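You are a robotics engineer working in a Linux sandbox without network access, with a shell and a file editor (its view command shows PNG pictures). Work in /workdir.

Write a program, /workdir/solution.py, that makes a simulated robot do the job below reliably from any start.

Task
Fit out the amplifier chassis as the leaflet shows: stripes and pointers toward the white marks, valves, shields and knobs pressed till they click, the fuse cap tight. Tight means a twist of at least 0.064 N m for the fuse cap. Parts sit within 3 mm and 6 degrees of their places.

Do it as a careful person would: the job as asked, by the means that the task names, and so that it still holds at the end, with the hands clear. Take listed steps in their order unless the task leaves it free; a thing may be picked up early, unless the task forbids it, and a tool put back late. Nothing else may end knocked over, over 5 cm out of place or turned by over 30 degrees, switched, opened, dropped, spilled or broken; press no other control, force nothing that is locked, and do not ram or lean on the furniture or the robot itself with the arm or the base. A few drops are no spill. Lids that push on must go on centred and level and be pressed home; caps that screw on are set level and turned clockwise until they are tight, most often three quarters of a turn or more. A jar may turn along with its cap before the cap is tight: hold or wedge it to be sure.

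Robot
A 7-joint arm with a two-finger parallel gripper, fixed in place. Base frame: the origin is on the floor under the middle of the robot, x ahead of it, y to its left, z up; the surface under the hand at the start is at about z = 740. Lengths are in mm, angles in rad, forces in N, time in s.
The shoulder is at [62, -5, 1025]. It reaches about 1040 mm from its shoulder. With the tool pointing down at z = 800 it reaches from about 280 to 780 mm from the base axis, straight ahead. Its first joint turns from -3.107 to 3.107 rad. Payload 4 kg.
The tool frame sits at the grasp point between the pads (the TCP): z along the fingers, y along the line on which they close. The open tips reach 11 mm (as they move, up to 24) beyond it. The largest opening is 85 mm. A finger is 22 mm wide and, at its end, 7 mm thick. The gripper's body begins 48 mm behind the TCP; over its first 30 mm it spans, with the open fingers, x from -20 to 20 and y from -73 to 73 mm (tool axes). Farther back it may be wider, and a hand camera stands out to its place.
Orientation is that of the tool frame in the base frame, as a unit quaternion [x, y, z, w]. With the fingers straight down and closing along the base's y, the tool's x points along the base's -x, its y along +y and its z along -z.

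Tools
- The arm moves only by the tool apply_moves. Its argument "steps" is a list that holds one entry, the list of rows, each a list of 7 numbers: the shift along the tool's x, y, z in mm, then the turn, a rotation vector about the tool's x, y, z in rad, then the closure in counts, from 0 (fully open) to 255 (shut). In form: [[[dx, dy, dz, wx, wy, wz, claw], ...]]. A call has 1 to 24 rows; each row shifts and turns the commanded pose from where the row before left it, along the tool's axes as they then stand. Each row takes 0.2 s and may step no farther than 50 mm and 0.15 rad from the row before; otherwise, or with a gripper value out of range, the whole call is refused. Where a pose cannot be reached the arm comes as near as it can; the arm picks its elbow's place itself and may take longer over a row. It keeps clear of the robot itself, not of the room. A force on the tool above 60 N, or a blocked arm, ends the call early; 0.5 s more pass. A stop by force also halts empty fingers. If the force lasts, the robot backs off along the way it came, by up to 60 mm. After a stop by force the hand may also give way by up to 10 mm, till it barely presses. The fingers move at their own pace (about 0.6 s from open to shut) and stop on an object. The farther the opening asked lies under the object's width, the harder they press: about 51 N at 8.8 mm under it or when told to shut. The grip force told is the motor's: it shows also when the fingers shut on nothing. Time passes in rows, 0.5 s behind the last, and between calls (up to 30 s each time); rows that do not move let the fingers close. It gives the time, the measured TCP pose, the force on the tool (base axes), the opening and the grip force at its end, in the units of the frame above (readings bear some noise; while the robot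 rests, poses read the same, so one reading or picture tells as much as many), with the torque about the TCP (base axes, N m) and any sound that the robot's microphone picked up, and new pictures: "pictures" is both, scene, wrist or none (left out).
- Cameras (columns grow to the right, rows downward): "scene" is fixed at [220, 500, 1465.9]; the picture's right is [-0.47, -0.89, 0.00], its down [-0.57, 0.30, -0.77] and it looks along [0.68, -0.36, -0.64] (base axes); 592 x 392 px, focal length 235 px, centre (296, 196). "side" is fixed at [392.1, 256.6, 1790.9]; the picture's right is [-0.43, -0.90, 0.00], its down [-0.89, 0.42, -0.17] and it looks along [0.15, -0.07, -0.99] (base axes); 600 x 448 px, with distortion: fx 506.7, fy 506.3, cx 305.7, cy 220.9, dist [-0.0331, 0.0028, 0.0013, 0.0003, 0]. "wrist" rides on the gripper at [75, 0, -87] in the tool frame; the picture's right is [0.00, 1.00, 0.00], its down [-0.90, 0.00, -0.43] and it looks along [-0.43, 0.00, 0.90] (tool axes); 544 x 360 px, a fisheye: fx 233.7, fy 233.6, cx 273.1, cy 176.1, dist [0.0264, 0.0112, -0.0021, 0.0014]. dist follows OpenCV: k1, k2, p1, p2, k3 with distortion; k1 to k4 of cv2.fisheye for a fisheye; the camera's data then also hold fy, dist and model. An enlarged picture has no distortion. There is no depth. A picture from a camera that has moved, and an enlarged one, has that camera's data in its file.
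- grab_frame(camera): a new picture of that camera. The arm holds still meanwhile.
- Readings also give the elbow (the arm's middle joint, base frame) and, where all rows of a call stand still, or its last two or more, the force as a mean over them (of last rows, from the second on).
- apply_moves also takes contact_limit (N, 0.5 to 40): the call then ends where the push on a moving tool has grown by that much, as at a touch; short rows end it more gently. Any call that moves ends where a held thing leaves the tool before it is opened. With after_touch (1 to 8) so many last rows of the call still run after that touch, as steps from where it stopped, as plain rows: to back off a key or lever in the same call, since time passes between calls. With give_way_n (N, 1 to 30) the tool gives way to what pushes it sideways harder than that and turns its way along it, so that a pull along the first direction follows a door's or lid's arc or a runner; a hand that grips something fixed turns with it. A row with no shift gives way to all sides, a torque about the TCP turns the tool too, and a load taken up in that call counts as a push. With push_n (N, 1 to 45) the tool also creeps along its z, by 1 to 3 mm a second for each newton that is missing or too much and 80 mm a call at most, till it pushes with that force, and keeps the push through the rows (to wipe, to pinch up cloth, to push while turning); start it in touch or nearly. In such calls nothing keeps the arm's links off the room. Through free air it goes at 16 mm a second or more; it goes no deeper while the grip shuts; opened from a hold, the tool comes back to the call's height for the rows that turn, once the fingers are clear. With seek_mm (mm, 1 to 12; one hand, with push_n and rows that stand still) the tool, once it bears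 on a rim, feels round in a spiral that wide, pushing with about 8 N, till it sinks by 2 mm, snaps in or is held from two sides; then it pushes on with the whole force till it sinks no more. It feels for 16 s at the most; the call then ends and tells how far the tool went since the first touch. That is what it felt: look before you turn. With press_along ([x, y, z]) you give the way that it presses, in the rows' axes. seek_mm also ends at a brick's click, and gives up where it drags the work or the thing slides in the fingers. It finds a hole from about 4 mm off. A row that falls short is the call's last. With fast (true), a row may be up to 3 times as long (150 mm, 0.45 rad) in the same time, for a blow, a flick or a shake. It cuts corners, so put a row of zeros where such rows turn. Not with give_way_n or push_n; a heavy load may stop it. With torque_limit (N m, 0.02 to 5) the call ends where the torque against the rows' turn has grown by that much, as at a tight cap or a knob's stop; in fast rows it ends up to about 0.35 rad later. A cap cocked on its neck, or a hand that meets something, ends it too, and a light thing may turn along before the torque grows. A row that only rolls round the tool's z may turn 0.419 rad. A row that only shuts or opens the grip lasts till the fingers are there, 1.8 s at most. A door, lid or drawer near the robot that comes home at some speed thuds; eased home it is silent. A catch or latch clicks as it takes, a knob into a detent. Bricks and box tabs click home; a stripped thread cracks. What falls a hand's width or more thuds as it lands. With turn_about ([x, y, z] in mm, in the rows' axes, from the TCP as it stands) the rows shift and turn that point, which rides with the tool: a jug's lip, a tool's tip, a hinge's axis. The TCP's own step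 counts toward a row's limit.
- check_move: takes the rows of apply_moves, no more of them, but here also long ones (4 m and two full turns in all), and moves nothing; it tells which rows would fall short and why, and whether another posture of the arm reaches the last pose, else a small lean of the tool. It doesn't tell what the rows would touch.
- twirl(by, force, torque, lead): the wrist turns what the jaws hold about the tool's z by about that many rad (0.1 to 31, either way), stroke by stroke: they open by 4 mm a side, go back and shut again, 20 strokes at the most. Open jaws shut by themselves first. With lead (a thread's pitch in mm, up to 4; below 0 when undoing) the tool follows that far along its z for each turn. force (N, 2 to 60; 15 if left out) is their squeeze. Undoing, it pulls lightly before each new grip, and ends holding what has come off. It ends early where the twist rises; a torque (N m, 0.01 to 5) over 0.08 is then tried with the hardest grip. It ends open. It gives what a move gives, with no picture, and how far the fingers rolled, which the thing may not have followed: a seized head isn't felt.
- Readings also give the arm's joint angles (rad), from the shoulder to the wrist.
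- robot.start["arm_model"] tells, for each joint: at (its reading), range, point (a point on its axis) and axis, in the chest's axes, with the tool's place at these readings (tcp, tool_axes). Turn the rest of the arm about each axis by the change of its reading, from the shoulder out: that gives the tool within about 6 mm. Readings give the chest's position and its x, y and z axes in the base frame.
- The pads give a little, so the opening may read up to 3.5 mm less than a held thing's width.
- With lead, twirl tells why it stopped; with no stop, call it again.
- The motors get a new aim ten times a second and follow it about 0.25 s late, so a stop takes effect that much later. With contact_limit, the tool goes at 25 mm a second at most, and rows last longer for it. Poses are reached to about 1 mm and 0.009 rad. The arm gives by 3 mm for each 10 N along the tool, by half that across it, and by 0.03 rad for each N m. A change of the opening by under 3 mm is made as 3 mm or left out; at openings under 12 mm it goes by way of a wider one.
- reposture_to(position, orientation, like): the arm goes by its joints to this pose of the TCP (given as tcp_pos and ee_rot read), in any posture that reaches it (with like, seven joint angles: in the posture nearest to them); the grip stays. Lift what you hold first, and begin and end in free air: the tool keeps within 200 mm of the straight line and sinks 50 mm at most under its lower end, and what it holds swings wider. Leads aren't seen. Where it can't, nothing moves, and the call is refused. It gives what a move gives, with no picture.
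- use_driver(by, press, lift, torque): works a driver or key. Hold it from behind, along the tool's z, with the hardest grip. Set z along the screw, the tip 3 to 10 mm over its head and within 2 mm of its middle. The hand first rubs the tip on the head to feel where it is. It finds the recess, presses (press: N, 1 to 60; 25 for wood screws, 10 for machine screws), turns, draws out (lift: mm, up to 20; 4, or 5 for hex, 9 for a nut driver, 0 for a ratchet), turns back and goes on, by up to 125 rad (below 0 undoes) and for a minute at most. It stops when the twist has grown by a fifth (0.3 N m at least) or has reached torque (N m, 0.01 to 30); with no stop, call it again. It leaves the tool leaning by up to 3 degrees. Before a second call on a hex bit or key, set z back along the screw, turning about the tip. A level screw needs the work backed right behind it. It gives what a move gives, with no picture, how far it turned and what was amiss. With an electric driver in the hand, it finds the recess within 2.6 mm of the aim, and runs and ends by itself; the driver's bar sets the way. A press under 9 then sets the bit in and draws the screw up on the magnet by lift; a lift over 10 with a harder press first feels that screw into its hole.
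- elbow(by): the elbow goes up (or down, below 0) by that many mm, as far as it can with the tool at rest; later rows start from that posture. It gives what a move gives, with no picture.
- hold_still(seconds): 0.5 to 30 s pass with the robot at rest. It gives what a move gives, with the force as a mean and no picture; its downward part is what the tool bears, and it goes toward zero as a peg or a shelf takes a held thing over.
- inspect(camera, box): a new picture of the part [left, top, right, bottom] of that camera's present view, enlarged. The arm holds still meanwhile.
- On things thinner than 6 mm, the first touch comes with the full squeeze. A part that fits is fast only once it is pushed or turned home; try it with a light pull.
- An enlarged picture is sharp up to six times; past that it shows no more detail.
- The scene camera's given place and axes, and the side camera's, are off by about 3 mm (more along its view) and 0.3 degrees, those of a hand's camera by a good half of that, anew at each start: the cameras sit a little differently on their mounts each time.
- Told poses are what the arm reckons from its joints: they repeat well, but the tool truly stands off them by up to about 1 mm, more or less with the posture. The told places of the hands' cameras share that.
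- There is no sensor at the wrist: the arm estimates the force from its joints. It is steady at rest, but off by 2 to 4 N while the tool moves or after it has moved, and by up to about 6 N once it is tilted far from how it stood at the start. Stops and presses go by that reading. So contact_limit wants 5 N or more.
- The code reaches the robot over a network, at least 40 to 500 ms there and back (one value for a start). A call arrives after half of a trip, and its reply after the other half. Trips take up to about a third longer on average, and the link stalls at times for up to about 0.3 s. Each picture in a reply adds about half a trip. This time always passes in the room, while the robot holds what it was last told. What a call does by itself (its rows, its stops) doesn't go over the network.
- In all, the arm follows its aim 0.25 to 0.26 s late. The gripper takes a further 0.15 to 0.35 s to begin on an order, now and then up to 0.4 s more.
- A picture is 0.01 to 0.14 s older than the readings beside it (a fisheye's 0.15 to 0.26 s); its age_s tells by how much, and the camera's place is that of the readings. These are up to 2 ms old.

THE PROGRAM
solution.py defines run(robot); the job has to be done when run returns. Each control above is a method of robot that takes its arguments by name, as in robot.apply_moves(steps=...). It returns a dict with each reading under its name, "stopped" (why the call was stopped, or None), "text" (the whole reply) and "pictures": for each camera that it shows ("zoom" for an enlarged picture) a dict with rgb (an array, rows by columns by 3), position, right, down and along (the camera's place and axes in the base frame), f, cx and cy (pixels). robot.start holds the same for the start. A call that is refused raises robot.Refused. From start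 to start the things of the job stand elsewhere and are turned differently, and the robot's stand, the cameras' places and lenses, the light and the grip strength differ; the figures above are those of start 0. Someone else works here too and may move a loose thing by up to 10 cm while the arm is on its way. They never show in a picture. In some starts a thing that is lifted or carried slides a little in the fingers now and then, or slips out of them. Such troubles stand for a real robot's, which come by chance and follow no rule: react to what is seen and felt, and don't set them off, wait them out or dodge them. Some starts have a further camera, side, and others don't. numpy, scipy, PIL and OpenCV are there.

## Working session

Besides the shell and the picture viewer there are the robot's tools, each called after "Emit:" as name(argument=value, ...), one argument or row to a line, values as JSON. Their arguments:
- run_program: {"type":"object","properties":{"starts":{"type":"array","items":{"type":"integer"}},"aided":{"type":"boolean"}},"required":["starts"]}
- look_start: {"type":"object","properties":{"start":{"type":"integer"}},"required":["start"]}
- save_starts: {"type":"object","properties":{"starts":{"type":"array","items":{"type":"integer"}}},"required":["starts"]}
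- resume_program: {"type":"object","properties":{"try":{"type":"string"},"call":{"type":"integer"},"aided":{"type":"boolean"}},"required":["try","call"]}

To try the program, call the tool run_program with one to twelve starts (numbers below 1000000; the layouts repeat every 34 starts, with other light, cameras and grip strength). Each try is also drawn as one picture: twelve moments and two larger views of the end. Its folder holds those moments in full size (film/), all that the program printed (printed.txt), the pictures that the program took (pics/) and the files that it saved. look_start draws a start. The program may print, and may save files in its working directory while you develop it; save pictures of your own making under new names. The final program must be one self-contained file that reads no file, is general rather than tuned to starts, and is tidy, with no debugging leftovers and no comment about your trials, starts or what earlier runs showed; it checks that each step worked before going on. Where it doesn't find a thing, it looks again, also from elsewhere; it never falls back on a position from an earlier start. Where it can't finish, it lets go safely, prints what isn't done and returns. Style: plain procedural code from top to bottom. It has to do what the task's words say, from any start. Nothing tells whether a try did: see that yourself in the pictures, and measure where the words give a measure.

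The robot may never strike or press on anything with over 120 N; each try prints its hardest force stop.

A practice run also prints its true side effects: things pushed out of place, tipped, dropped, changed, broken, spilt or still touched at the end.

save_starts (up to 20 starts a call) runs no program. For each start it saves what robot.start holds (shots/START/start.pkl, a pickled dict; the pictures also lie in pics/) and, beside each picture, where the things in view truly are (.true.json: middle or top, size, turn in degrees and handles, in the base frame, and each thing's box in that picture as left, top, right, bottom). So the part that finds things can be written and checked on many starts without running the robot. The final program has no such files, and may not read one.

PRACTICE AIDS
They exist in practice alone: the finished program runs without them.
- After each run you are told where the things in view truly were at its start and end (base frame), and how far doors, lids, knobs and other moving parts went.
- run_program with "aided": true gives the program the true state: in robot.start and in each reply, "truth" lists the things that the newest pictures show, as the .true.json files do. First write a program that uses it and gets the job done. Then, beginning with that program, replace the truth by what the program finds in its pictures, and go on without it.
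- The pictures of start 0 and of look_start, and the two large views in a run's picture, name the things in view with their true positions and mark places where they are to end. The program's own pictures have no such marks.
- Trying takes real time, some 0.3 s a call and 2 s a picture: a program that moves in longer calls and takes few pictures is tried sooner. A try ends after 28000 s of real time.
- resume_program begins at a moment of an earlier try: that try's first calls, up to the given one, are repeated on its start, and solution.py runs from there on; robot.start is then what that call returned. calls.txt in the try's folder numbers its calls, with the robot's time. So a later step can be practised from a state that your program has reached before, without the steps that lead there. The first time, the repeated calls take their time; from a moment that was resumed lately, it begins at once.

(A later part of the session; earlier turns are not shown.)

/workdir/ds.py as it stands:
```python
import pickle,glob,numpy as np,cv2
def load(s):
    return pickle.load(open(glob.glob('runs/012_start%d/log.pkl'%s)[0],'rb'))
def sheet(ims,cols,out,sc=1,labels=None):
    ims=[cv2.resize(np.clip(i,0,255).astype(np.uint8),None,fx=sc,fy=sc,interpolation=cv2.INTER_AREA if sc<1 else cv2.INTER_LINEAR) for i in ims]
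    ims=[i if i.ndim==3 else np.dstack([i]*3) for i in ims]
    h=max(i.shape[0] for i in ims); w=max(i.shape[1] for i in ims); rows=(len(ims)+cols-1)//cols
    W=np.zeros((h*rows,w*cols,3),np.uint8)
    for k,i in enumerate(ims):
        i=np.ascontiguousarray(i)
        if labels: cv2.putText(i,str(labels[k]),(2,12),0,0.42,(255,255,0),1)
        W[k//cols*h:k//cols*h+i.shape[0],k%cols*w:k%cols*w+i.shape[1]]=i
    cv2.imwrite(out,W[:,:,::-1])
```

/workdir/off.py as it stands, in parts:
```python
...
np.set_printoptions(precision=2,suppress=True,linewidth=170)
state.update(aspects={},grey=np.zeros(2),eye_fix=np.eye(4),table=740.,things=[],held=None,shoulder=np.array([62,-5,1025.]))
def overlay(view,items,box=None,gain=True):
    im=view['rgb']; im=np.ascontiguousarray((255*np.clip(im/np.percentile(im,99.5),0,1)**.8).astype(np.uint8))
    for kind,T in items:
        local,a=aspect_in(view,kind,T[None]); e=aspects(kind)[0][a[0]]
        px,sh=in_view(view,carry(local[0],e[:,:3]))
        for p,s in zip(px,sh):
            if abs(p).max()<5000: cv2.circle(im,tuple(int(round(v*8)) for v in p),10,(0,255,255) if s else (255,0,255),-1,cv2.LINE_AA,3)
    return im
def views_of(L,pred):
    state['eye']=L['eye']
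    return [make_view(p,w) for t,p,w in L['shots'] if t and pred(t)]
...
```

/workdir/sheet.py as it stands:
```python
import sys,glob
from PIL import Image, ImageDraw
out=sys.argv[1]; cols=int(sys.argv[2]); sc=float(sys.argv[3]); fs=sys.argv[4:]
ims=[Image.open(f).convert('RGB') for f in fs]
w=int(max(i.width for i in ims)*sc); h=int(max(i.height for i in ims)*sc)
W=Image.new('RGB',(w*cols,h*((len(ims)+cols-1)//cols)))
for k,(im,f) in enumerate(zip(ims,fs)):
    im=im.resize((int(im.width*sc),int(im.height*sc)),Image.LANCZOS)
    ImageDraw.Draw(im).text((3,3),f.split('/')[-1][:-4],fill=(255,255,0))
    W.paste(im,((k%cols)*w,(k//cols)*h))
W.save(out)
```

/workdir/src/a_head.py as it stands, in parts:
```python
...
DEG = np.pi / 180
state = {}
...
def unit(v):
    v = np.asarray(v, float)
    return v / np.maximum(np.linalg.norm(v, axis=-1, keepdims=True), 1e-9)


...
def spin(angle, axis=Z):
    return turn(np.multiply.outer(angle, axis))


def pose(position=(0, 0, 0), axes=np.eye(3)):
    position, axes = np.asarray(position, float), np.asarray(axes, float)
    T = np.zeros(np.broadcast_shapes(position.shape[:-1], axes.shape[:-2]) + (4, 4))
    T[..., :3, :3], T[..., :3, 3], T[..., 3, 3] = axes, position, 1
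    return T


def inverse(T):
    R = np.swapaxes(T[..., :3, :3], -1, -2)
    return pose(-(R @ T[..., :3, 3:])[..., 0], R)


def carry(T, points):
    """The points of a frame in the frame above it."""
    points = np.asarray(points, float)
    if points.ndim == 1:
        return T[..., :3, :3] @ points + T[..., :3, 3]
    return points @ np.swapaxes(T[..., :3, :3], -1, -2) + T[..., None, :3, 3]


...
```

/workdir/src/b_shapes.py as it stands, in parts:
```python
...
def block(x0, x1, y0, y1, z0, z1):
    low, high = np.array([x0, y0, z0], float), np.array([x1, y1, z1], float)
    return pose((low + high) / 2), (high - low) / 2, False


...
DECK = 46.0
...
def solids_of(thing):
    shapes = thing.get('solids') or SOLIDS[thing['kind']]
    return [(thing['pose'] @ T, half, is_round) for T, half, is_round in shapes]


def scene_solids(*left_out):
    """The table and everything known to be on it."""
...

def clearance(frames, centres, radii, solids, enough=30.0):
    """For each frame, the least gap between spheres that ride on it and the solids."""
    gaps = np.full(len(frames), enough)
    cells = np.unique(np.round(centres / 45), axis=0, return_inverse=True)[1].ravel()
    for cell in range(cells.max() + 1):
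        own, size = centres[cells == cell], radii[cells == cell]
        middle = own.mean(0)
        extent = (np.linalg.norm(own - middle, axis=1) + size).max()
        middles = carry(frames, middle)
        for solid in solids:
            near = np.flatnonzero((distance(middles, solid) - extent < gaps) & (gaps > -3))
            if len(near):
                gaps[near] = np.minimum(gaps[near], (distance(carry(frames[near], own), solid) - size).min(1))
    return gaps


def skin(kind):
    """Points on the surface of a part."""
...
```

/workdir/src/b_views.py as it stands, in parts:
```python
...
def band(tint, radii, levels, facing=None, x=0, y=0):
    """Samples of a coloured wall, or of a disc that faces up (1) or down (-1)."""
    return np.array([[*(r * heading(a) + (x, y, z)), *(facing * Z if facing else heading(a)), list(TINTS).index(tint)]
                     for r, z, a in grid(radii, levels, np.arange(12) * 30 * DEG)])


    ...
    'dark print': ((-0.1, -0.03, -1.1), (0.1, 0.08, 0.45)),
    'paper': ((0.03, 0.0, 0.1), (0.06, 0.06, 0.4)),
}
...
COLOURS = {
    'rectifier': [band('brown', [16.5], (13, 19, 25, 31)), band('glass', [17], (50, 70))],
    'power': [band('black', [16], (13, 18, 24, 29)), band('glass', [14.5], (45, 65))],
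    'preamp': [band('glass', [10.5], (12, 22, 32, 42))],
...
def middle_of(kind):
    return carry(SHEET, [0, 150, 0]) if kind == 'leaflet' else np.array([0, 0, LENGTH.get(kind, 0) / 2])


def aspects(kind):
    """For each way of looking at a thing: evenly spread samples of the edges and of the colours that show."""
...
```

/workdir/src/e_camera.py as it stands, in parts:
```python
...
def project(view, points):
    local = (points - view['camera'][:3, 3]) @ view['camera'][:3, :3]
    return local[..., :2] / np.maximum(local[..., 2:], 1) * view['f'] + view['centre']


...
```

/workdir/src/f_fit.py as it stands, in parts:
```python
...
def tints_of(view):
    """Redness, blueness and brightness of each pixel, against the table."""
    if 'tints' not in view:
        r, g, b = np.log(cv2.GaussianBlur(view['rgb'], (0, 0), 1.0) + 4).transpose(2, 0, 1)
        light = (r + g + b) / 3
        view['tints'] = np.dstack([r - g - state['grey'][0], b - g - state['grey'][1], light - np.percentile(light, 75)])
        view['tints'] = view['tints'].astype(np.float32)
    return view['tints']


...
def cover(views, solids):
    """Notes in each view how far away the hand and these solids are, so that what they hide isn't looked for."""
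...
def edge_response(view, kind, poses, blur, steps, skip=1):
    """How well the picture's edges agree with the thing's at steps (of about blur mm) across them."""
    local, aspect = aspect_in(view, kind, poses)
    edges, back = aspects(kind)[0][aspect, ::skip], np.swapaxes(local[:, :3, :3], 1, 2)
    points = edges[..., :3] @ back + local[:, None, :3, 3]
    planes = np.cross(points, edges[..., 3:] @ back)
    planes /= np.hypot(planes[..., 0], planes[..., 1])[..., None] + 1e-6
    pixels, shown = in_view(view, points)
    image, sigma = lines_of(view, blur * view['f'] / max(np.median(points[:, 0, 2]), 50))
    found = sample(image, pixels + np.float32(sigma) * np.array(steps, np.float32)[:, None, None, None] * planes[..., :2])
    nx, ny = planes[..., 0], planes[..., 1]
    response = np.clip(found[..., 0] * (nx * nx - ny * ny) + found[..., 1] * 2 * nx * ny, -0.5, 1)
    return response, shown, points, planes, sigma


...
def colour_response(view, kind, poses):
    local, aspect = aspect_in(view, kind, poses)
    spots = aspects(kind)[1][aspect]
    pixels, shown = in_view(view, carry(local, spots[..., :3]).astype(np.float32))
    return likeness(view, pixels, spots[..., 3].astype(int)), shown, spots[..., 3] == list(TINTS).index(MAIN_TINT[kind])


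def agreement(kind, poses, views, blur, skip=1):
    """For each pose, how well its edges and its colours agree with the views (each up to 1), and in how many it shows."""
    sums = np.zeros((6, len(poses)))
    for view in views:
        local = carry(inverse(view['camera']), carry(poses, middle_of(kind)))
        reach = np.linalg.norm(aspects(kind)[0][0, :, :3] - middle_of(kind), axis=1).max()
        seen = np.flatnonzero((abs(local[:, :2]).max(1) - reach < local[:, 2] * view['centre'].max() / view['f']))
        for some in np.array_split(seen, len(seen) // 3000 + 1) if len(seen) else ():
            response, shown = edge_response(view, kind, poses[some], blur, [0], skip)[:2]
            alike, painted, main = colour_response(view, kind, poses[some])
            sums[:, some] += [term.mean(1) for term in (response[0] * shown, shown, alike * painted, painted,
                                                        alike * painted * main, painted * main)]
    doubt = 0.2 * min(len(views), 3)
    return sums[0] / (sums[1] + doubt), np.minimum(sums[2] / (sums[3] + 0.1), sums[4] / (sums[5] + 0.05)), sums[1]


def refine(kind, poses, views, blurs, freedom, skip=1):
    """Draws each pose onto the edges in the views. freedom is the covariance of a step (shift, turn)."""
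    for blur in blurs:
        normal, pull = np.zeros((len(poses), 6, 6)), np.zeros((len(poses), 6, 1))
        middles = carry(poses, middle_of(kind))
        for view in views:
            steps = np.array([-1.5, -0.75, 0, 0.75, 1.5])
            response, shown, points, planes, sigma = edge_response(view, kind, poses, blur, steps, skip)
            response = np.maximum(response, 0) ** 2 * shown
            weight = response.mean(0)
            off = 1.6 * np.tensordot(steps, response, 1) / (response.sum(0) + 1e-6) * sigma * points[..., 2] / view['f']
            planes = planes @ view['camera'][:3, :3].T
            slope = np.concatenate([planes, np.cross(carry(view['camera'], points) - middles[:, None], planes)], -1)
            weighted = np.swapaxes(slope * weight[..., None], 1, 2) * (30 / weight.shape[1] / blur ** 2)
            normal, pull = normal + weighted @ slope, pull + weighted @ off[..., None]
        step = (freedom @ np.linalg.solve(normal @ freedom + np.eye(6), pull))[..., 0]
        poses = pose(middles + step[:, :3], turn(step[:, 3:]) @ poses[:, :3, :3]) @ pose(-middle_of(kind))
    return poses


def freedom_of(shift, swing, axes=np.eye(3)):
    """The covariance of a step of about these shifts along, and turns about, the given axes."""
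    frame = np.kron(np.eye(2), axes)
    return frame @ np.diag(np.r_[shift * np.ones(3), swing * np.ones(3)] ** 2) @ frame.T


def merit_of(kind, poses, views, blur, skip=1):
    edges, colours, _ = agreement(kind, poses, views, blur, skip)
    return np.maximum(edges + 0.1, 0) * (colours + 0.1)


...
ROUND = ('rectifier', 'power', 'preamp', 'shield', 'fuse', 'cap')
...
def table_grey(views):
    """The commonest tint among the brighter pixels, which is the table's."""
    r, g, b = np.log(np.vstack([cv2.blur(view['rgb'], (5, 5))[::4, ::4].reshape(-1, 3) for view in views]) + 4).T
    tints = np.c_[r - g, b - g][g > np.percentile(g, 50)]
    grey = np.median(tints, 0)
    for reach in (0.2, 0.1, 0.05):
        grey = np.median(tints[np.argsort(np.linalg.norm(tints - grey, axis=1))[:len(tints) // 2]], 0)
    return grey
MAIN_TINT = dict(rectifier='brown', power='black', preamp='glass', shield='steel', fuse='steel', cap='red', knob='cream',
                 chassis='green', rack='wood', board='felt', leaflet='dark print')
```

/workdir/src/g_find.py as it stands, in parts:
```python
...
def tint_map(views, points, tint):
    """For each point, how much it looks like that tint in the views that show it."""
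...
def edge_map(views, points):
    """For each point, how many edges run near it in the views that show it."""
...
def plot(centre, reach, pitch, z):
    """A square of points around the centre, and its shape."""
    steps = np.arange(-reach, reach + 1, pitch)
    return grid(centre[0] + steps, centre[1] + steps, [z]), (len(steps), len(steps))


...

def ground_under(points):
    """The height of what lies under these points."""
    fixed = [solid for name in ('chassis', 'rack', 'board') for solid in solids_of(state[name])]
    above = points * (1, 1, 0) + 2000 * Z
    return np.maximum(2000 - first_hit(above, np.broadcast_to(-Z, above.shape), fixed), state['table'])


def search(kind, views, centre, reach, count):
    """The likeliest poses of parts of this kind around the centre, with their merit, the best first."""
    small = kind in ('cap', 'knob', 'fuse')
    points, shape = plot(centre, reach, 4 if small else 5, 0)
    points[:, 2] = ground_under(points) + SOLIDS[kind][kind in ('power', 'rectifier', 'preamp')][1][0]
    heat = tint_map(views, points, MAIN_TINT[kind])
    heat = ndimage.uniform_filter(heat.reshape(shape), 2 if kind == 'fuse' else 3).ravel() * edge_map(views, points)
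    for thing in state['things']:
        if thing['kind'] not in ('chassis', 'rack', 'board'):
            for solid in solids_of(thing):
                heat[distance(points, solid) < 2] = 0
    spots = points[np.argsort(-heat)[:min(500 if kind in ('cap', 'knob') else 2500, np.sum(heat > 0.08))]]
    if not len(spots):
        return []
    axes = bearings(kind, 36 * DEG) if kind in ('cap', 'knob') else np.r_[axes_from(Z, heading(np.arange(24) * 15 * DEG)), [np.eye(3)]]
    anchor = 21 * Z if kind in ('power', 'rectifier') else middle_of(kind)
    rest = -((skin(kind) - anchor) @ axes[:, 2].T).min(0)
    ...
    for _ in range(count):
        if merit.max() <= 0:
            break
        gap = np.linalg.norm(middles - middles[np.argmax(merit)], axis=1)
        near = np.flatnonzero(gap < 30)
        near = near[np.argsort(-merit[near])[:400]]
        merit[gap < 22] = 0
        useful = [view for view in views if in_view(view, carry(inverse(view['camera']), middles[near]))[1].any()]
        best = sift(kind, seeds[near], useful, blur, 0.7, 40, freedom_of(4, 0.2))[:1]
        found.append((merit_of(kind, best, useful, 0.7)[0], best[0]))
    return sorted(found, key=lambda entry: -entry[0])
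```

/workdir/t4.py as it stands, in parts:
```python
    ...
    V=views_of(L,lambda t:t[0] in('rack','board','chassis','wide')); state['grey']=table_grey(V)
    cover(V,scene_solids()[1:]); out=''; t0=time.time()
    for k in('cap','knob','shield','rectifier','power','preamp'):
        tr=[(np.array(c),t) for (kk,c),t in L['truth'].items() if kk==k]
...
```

View /workdir/tmp/a.png

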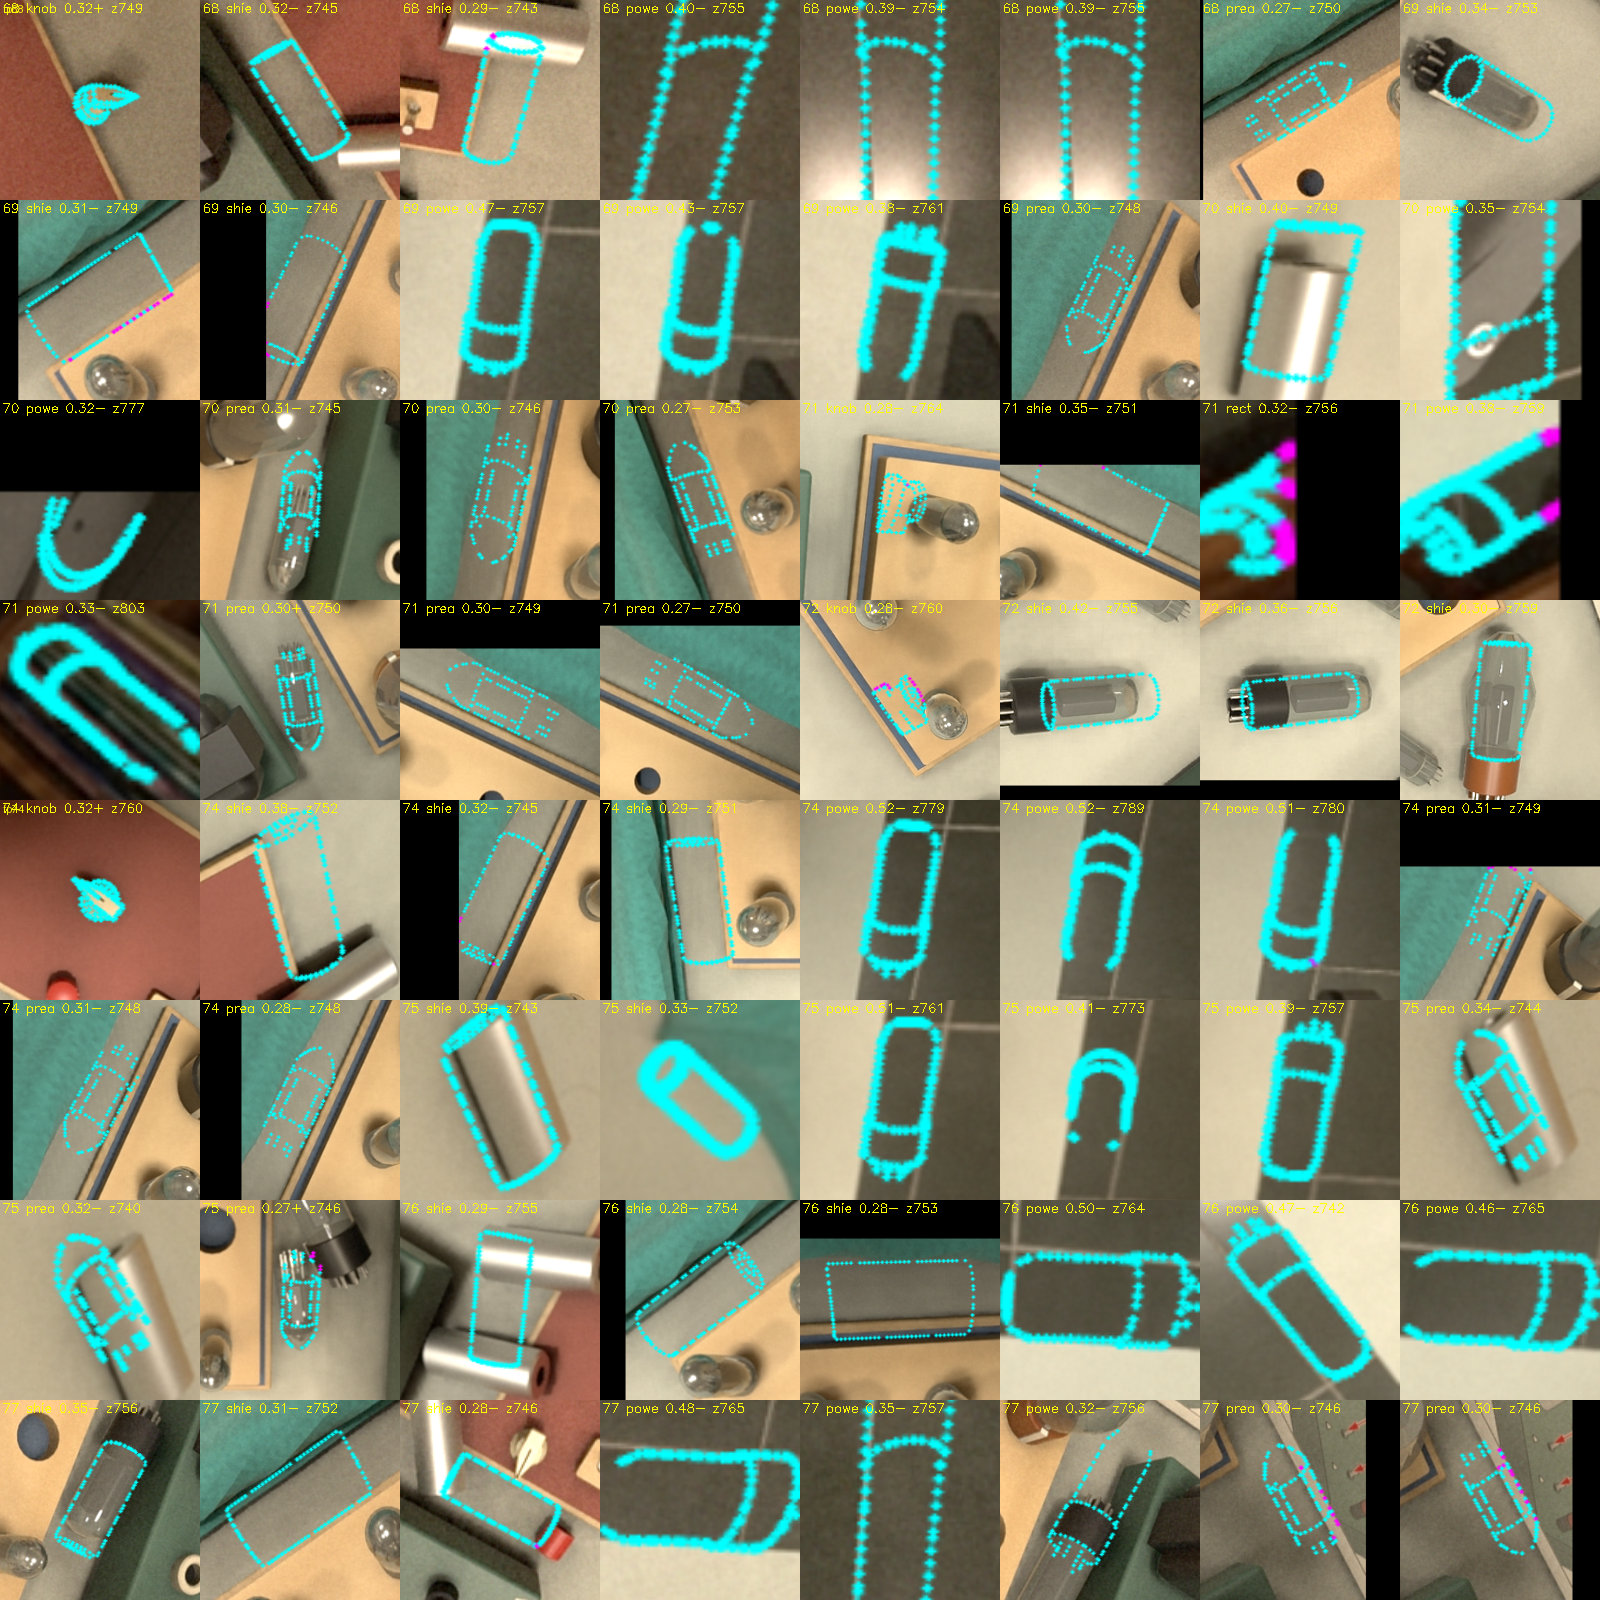

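```bash
cd /workdir && python - <<'EOF'
s=open('src/f_fit.py').read()
s=s.replace("    return response, shown, points, planes, sigma","    return response, shown, points, planes, sigma, abs(edges[..., 5 if kind in ROUND else 4]) > 0.7")
s=s.replace("response, shown, points, planes, sigma = edge_response","response, shown, points, planes, sigma, _ = edge_response")
a=s.index("def agreement"); b=s.index("def refine")
s=s[:a]+'''def agreement(kind, poses, views, blur, skip=1):
    """For each pose, how well its edges and its colours agree with the views (each up to 1), and in how many it shows.

    Lengthwise and crosswise edges both have to agree, and so has the thing's main tint.
    """
    good, seen = np.zeros((2, 4, len(poses)))
    reach = np.linalg.norm(aspects(kind)[0][0, :, :3] - middle_of(kind), axis=1).max()
    for view in views:
        local = carry(inverse(view['camera']), carry(poses, middle_of(kind)))
        inside = np.flatnonzero(abs(local[:, :2]).max(1) - reach < local[:, 2] * view['centre'].max() / view['f'])
        for some in np.array_split(inside, len(inside) // 3000 + 1) if len(inside) else ():
            response, shown, *_, lengthwise = edge_response(view, kind, poses[some], blur, [0], skip)
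            alike, painted, main = colour_response(view, kind, poses[some])
            for i, (value, counted) in enumerate(((response[0], shown & lengthwise), (response[0], shown & ~lengthwise),
                                                  (alike, painted), (alike, painted & main))):
                good[i, some] += (value * counted).mean(1)
                seen[i, some] += counted.mean(1)
    along, across, colours, main = np.maximum(good, 0) / (seen + np.array([[0.08], [0.08], [0.05], [0.03]]) * min(len(views), 3))
    return np.sqrt((along + 0.02) * (across + 0.02)), np.minimum(colours, main), seen[0] + seen[1]


'''+s[b:]
s=s.replace("np.maximum(edges + 0.1, 0) * (colours + 0.1)","edges * (colours + 0.15)")
open('src/f_fit.py','w').write(s)
s=open('src/b_views.py').read()
s=s.replace("    'paper': (","    'table': ((0, 0, -0.1), (0.04, 0.04, 0.3)),\n    'paper': (")
s=s.replace(", band('glass', [17], (50, 70))","").replace("band('glass', [14.5], (45, 65))","band('glass', [14.5], [55])")
open('src/b_views.py','w').write(s)
s=open('src/g_find.py').read()
s=s.replace('''def ground_under''','''def map_table(views):
    """Notes the table top's outline, and the cloth on it as a thing to keep off."""
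    points, shape = plot(state['chassis']['pose'][:3, 3], 800, 10, state['table'])
    bare = ndimage.binary_opening(tint_map(views, points, 'table').reshape(shape) > 0.4, iterations=2)
    labels = ndimage.label(bare | (ground_under(points) > state['table'] + 1).reshape(shape))[0].ravel()
    state['outline'] = cv2.convexHull(points[labels == labels[len(labels) // 2], :2].astype(np.float32))[:, 0]
    cloth = ndimage.binary_opening(tint_map(views, points + 20 * Z, 'teal').reshape(shape) > 0.4)
    labels, count = ndimage.label(cloth & (ground_under(points) < state['table'] + 1).reshape(shape))
    for label in range(1, count + 1):
        if np.sum(labels == label) > 60:
            middle, size, angle = cv2.minAreaRect(points[labels.ravel() == label, :2].astype(np.float32))
            state['things'].append(dict(kind='cloth', pose=pose([*middle, state['table']], spin(angle * DEG)),
                                        solids=[block(-size[0] / 2, size[0] / 2, -size[1] / 2, size[1] / 2, 0, 33)]))


def inside_table(points):
    """How far the points are from the table's edge."""
    corners = state['outline']
    sides = unit(np.roll(corners, -1, 0) - corners)
    offsets = points[..., None, :2] - corners
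    return (sides[:, 0] * offsets[..., 1] - sides[:, 1] * offsets[..., 0]).min(-1)


def ground_under''')
s=s.replace("""* edge_map(views, points)
""","""* edge_map(views, points)
    heat *= inside_table(points) > 0
""")
s=s.replace("if thing['kind'] not in ('chassis', 'rack', 'board'):","if thing['kind'] not in ('chassis', 'rack', 'board', 'cloth'):")
open('src/g_find.py','w').write(s)
s=open('t4.py').read()
s=s.replace("('cap','knob','shield','rectifier','power','preamp')","('cap','knob','rectifier','power','shield','preamp')")
s=s.replace("out=''; t0","map_table(V); out='table %d cloth %s'%(cv2.contourArea(state['outline'])/1e4,[(t['solids'][0][1][:2]*2).round() for t in state['things'] if t['kind']=='cloth']); t0").replace("m>.27","m>.22").replace("m<.33","m<.25")
open('t4.py','w').write(s)
EOF
export OMP_NUM_THREADS=1 OPENBLAS_NUM_THREADS=1; python t4.py `seq 68 73` > tmp/o1 & python t4.py `seq 74 79` > tmp/o2; wait; cat tmp/o1 tmp/o2 | sed 's/0\.//g'
```

```text
68 table 99 cloth [array([35, 29])] | cap 42+ 13~ 11- 10- | knob 27+ 26+ 16- 14- 13- | rect rack 24+ 14- 02- | rect 17- 10- 08- | powe rack 16- 19+ 04- | powe 33- 28- 28- 25- MISSED | shie 37+ 35+ 33+ 23- 20- 18- | prea rack 12+ 19+ 01- | prea 29- 26- 24- 17~ MISSED 44s
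69 table 114 cloth [array([35, 29])] | cap 48+ 20- 18- 17- | knob 33+ 32+ 17- 13- 13- | rect rack 23+ 01- 14- | rect 18- 08- 08~ | powe rack 11- 03- 24+ | powe 43- 40+ 38- 25~ | shie 47+ 46+ 39+ 18- 15- 13- | prea rack 16+ 01- 16+ | prea 26+ 21- 21- 21- 55s
70 table 76 cloth [array([29, 346.])] | cap 56+ 20- 18- 10- | knob 35+ 30+ 19- 15- 12- | rect rack 29+ 12- 17- | rect 22- 18- 08- | powe rack 12- 23+ 21+ | powe 44- 34- 28- | shie 52+ 49+ 47+ 23- 21- 18- | prea rack 13+ 01- 15+ | prea 23- 21- 13- 10- MISSED 51s
71 table 94 cloth [array([28, 36])] | cap 43+ 14- 12- 07- | knob 35+ 27+ 17- 17- 15- | rect rack 30+ 15- 13- | rect 17- 16- 15~ | powe rack 08- 27+ 25+ | powe 43- 33- 18- | shie 45+ 44+ 38+ 23- 19- 13- | prea rack 01- 14+ 12+ | prea 20+ 16~ 16+ 11- 58s
72 table 95 cloth [array([29, 34])] | cap 51+ 20- 13- 06- | knob 45+ 41+ 18- 17- 15- | rect rack 03- 02- 23- | rect 44+ 28- 22- 07- | powe rack 07- 06- 30+ | powe 51- 48+ 44- 38- | shie 53+ 48+ 38+ 19- 16- 16- | prea rack 01- 23+ 18+ | prea 35- 31+ 18~ 17~ 51s
73 table 92 cloth [array([29, 36])] | cap 40+ 11- 08- 08- | knob 31+ 29+ 18- 16- 15- | rect rack 33+ 02- 19- | rect 20- 08~ 07~ | powe rack 10- 05- 31+ | powe 34+ 34- 30- 15- | shie 46+ 46+ 27- 18- 15- 13- MISSED | prea rack 01- 16+ 15+ | prea 26+ 19- 17- 13~ 51s
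74 table 95 cloth [array([28, 34])] | cap 41+ 15- 15- 09- | knob 29+ 26+ 17- 16- 15- | rect rack 20+ 12- 16- | rect 19- 18- 09~ | powe rack 10- 25+ 25+ | powe 51- 26- 20- | shie 52+ 34+ 33+ 32- 29- 24- | prea rack 13+ 16+ 13+ | prea 19- 17- 12- 54s
75 table 107 cloth [array([28, 34])] | cap 41+ 21- 18- 06- | knob 40+ 30+ 15- 14- 13- | rect rack 20+ 02- 15- | rect 18- 09~ 08- | powe rack 11- 05- 22+ | powe 42- 38+ 36- 33- | shie 47+ 42+ 30~ 21- 19- 16- MISSED | prea rack 01- 17+ 14+ | prea 28- 27- 26- 16+ 50s
76 table 107 cloth [array([28, 34])] | cap 40+ 16- 13- 09- | knob 40+ 39+ 18- 16- 14- | rect rack 25+ 11- 16- | rect 19- 18- 10- | powe rack 14- 24+ 29+ | powe 52- 44- 34- | shie 45+ 37+ 34+ 22- 21- 12- | prea rack 15+ 19+ 15+ | prea 31- 28- 25- 49s
77 table 101 cloth [array([339., 291.])] | cap 41+ 17- 17- 10- | knob 33+ 30+ 14- 14- 13- | rect rack 21+ 02- 14- | rect 18- 08~ 07- | powe rack 09- 03- 26+ | powe 41- 38+ 36- 27- | shie 48+ 42+ 40+ 23- 17- 14- | prea rack 15+ 17+ 16+ | prea 26- 14- 10- 55s
78 table 74 cloth [array([191., 339.])] | cap 43+ 20- 09- 06- | knob 32+ 32+ 17- 16- 14- | rect rack 33+ 17- 17- | rect 22- 16- 07- | powe rack 09- 27+ 27+ | powe 35- 13- 09- | shie 52+ 44+ 37+ 21- 19- 18- | prea rack 13+ 19+ 16+ | prea 20- 16- 15- 48s
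79 table 102 cloth [array([28, 34])] | cap 56+ 17- 16- 11- | knob 39+ 29+ 15- 14- 13- | rect rack 25+ 02- 15- | rect 16- 10~ 07- | powe rack 12- 03- 26+ | powe 45- 43+ 43- 29- | shie 45+ 37+ 34+ 26- 24- 24- | prea rack 01- 02- 17+ | prea 33+ 27+ 19~ 17~ 14~ 53s
```

```bash
cd /workdir && python sheet.py tmp/a.png 1 0.9 tmp/fp68.png tmp/fp74.png
```

```text
(no output)
```

View /workdir/tmp/a.png

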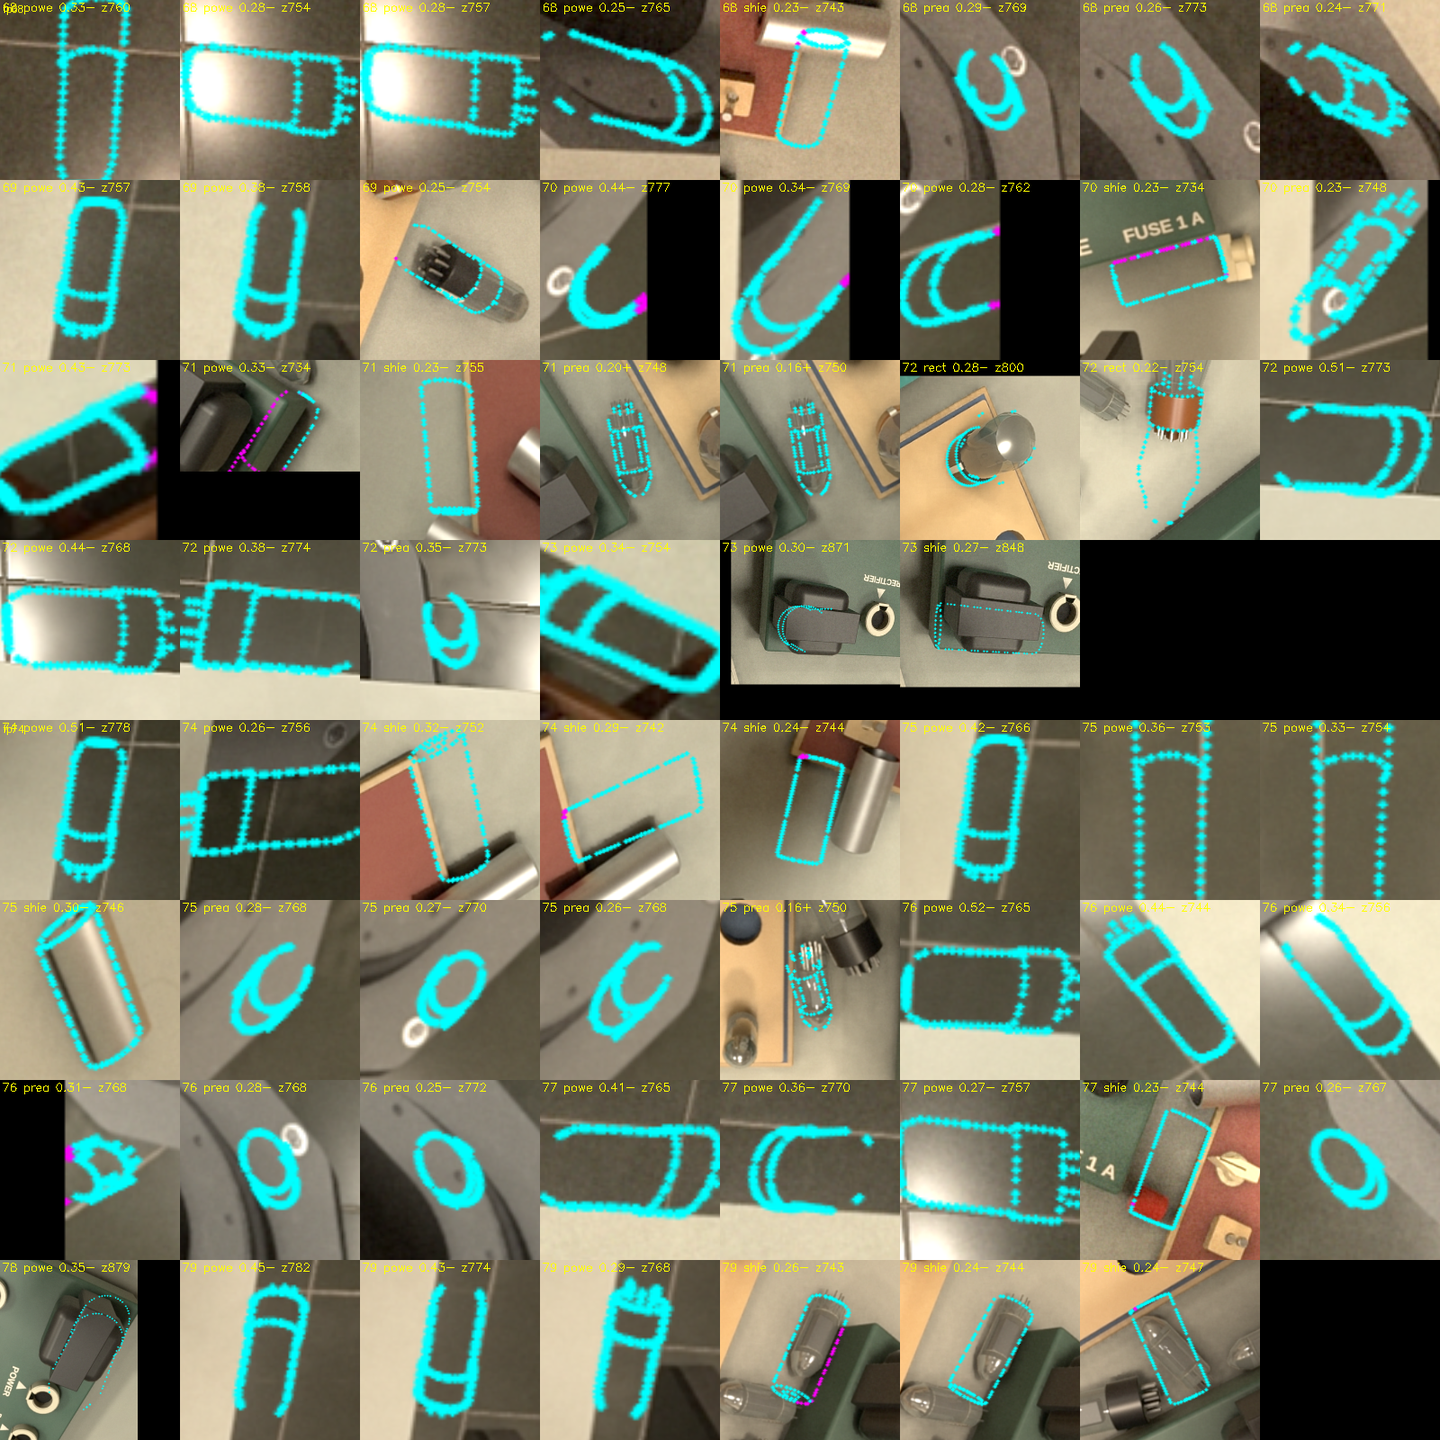

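```bash
cd /workdir && python - <<'EOF'
s=open('src/f_fit.py').read()
s=s.replace("""        view['tints'] = np.dstack([r - g - state['grey'][0], b - g - state['grey'][1], light - np.percentile(light, 75)])
        view['tints'] = view['tints'].astype(np.float32)
""","""        grey = state['grey'] + np.clip(np.percentile(light, 75) - state['grey'][2], -0.3, 0.3) * Z
        view['tints'] = (np.dstack([r - g, b - g, light]) - grey).astype(np.float32)
""")
a=s.index("    tints = np.c_[r - g, b - g]"); b=s.index("MAIN_TINT = ")
s=s[:a]+"""    tints = np.c_[r - g, b - g, (r + g + b) / 3][g > np.percentile(g, 50)]
    for _ in range(2):
        tints = tints[np.argsort(np.linalg.norm((tints - np.median(tints, 0))[:, :2], axis=1))[:len(tints) // 2]]
    return np.median(tints, 0)


"""+s[b:]
open('src/f_fit.py','w').write(s)
s=open('src/g_find.py').read()
s=s.replace("    heat *= inside_table(points) > 0\n","    heat *= (inside_table(points) > 10) & (points[:, 2] < state['table'] + DECK + 40)\n")
s=s.replace("freedom_of(4, 0.2))[:1]\n        found.append((merit_of(kind, best, useful, 0.7)[0], best[0]))","""freedom_of((4, 4, 0.7), (0.05, 0.05, 0.2)))
        worth = merit_of(kind, best, useful, 0.7) * plausible(kind, best)
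        found.append((worth.max(), best[np.argmax(worth)]))""")
s=s.replace('''def search(''','''def plausible(kind, poses):
    """Near 1 for poses that rest on something without sinking into it."""
    gaps = clearance(poses, skin(kind), np.zeros(len(skin(kind))), [solid for solid in scene_solids()])
    return 1 / (1 + (np.maximum(abs(gaps) - 2.5, 0) / 4) ** 2)


def search(''')
open('src/g_find.py','w').write(s)
s=open('src/b_shapes.py').read()
s=s.replace("def clearance(frames, centres, radii, solids, enough=30.0):","def clearance(frames, centres, radii, solids, enough=30.0, worst=-3.0):").replace("(gaps > -3)","(gaps > worst)")
open('src/b_shapes.py','w').write(s)
s=open('src/g_find.py').read()
s=s.replace("[solid for solid in scene_solids()])","scene_solids(), worst=-20)")
open('src/g_find.py','w').write(s)
EOF
sed -i 's/grey=np.zeros(2)/grey=np.array([.08,-.2,4.7])/' off.py
python - <<'EOF'
exec(open('/workdir/off.py').read())
F={**pickle.load(open('tmp/f1.pkl','rb')),**pickle.load(open('tmp/f2.pkl','rb'))}
ims=[]
for s,k,c in((73,'shield',None),(70,'preamp',(602,-283,750)),(68,'preamp',None)):
    L=load(s); state['eye_fix']=F[s]['eye_fix']; th=F[s]['things']
    V=views_of(L,lambda t:t[0]==('board' if k=='shield' else 'rack')); state['grey']=table_grey(V); cover(V,solids_of(th['chassis']))
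    for (kk,c),t in L['truth'].items():
        if kk==k and (t['tilt']==0)==(k=='shield'):
            T=F[s]['parts'].get((k,c),pose(np.array(c)-middle_of(k)))[None]
            T=refine(k,T,V,[1.5,1,.7,.7],freedom_of(2,.05))
            print(s,k,c,[np.array(agreement(k,T,V,b)).T for b in(2.5,.7)])
            for v in V:
                p=project(v,np.array(c)); ims.append(cv2.warpAffine(overlay(v,[(k,T[0])]),np.array([[1,0,80-p[0]],[0,1,80-p[1]]])*1.8,(288,288)))
sheet(ims,6,'tmp/a.png')
EOF
```

```text
73 shield (613.0, 368.0, 780.0) [array([[0.56, 0.43, 3.  ]]), array([[0.4 , 0.43, 3.  ]])]
70 preamp (602.0, -283.0, 750.0) [array([[0.23, 0.89, 3.38]]), array([[0.24, 0.89, 3.38]])]
68 preamp (670.0, 382.0, 764.0) [array([[0.37, 0.78, 3.  ]]), array([[0.23, 0.78, 3.  ]])]
```

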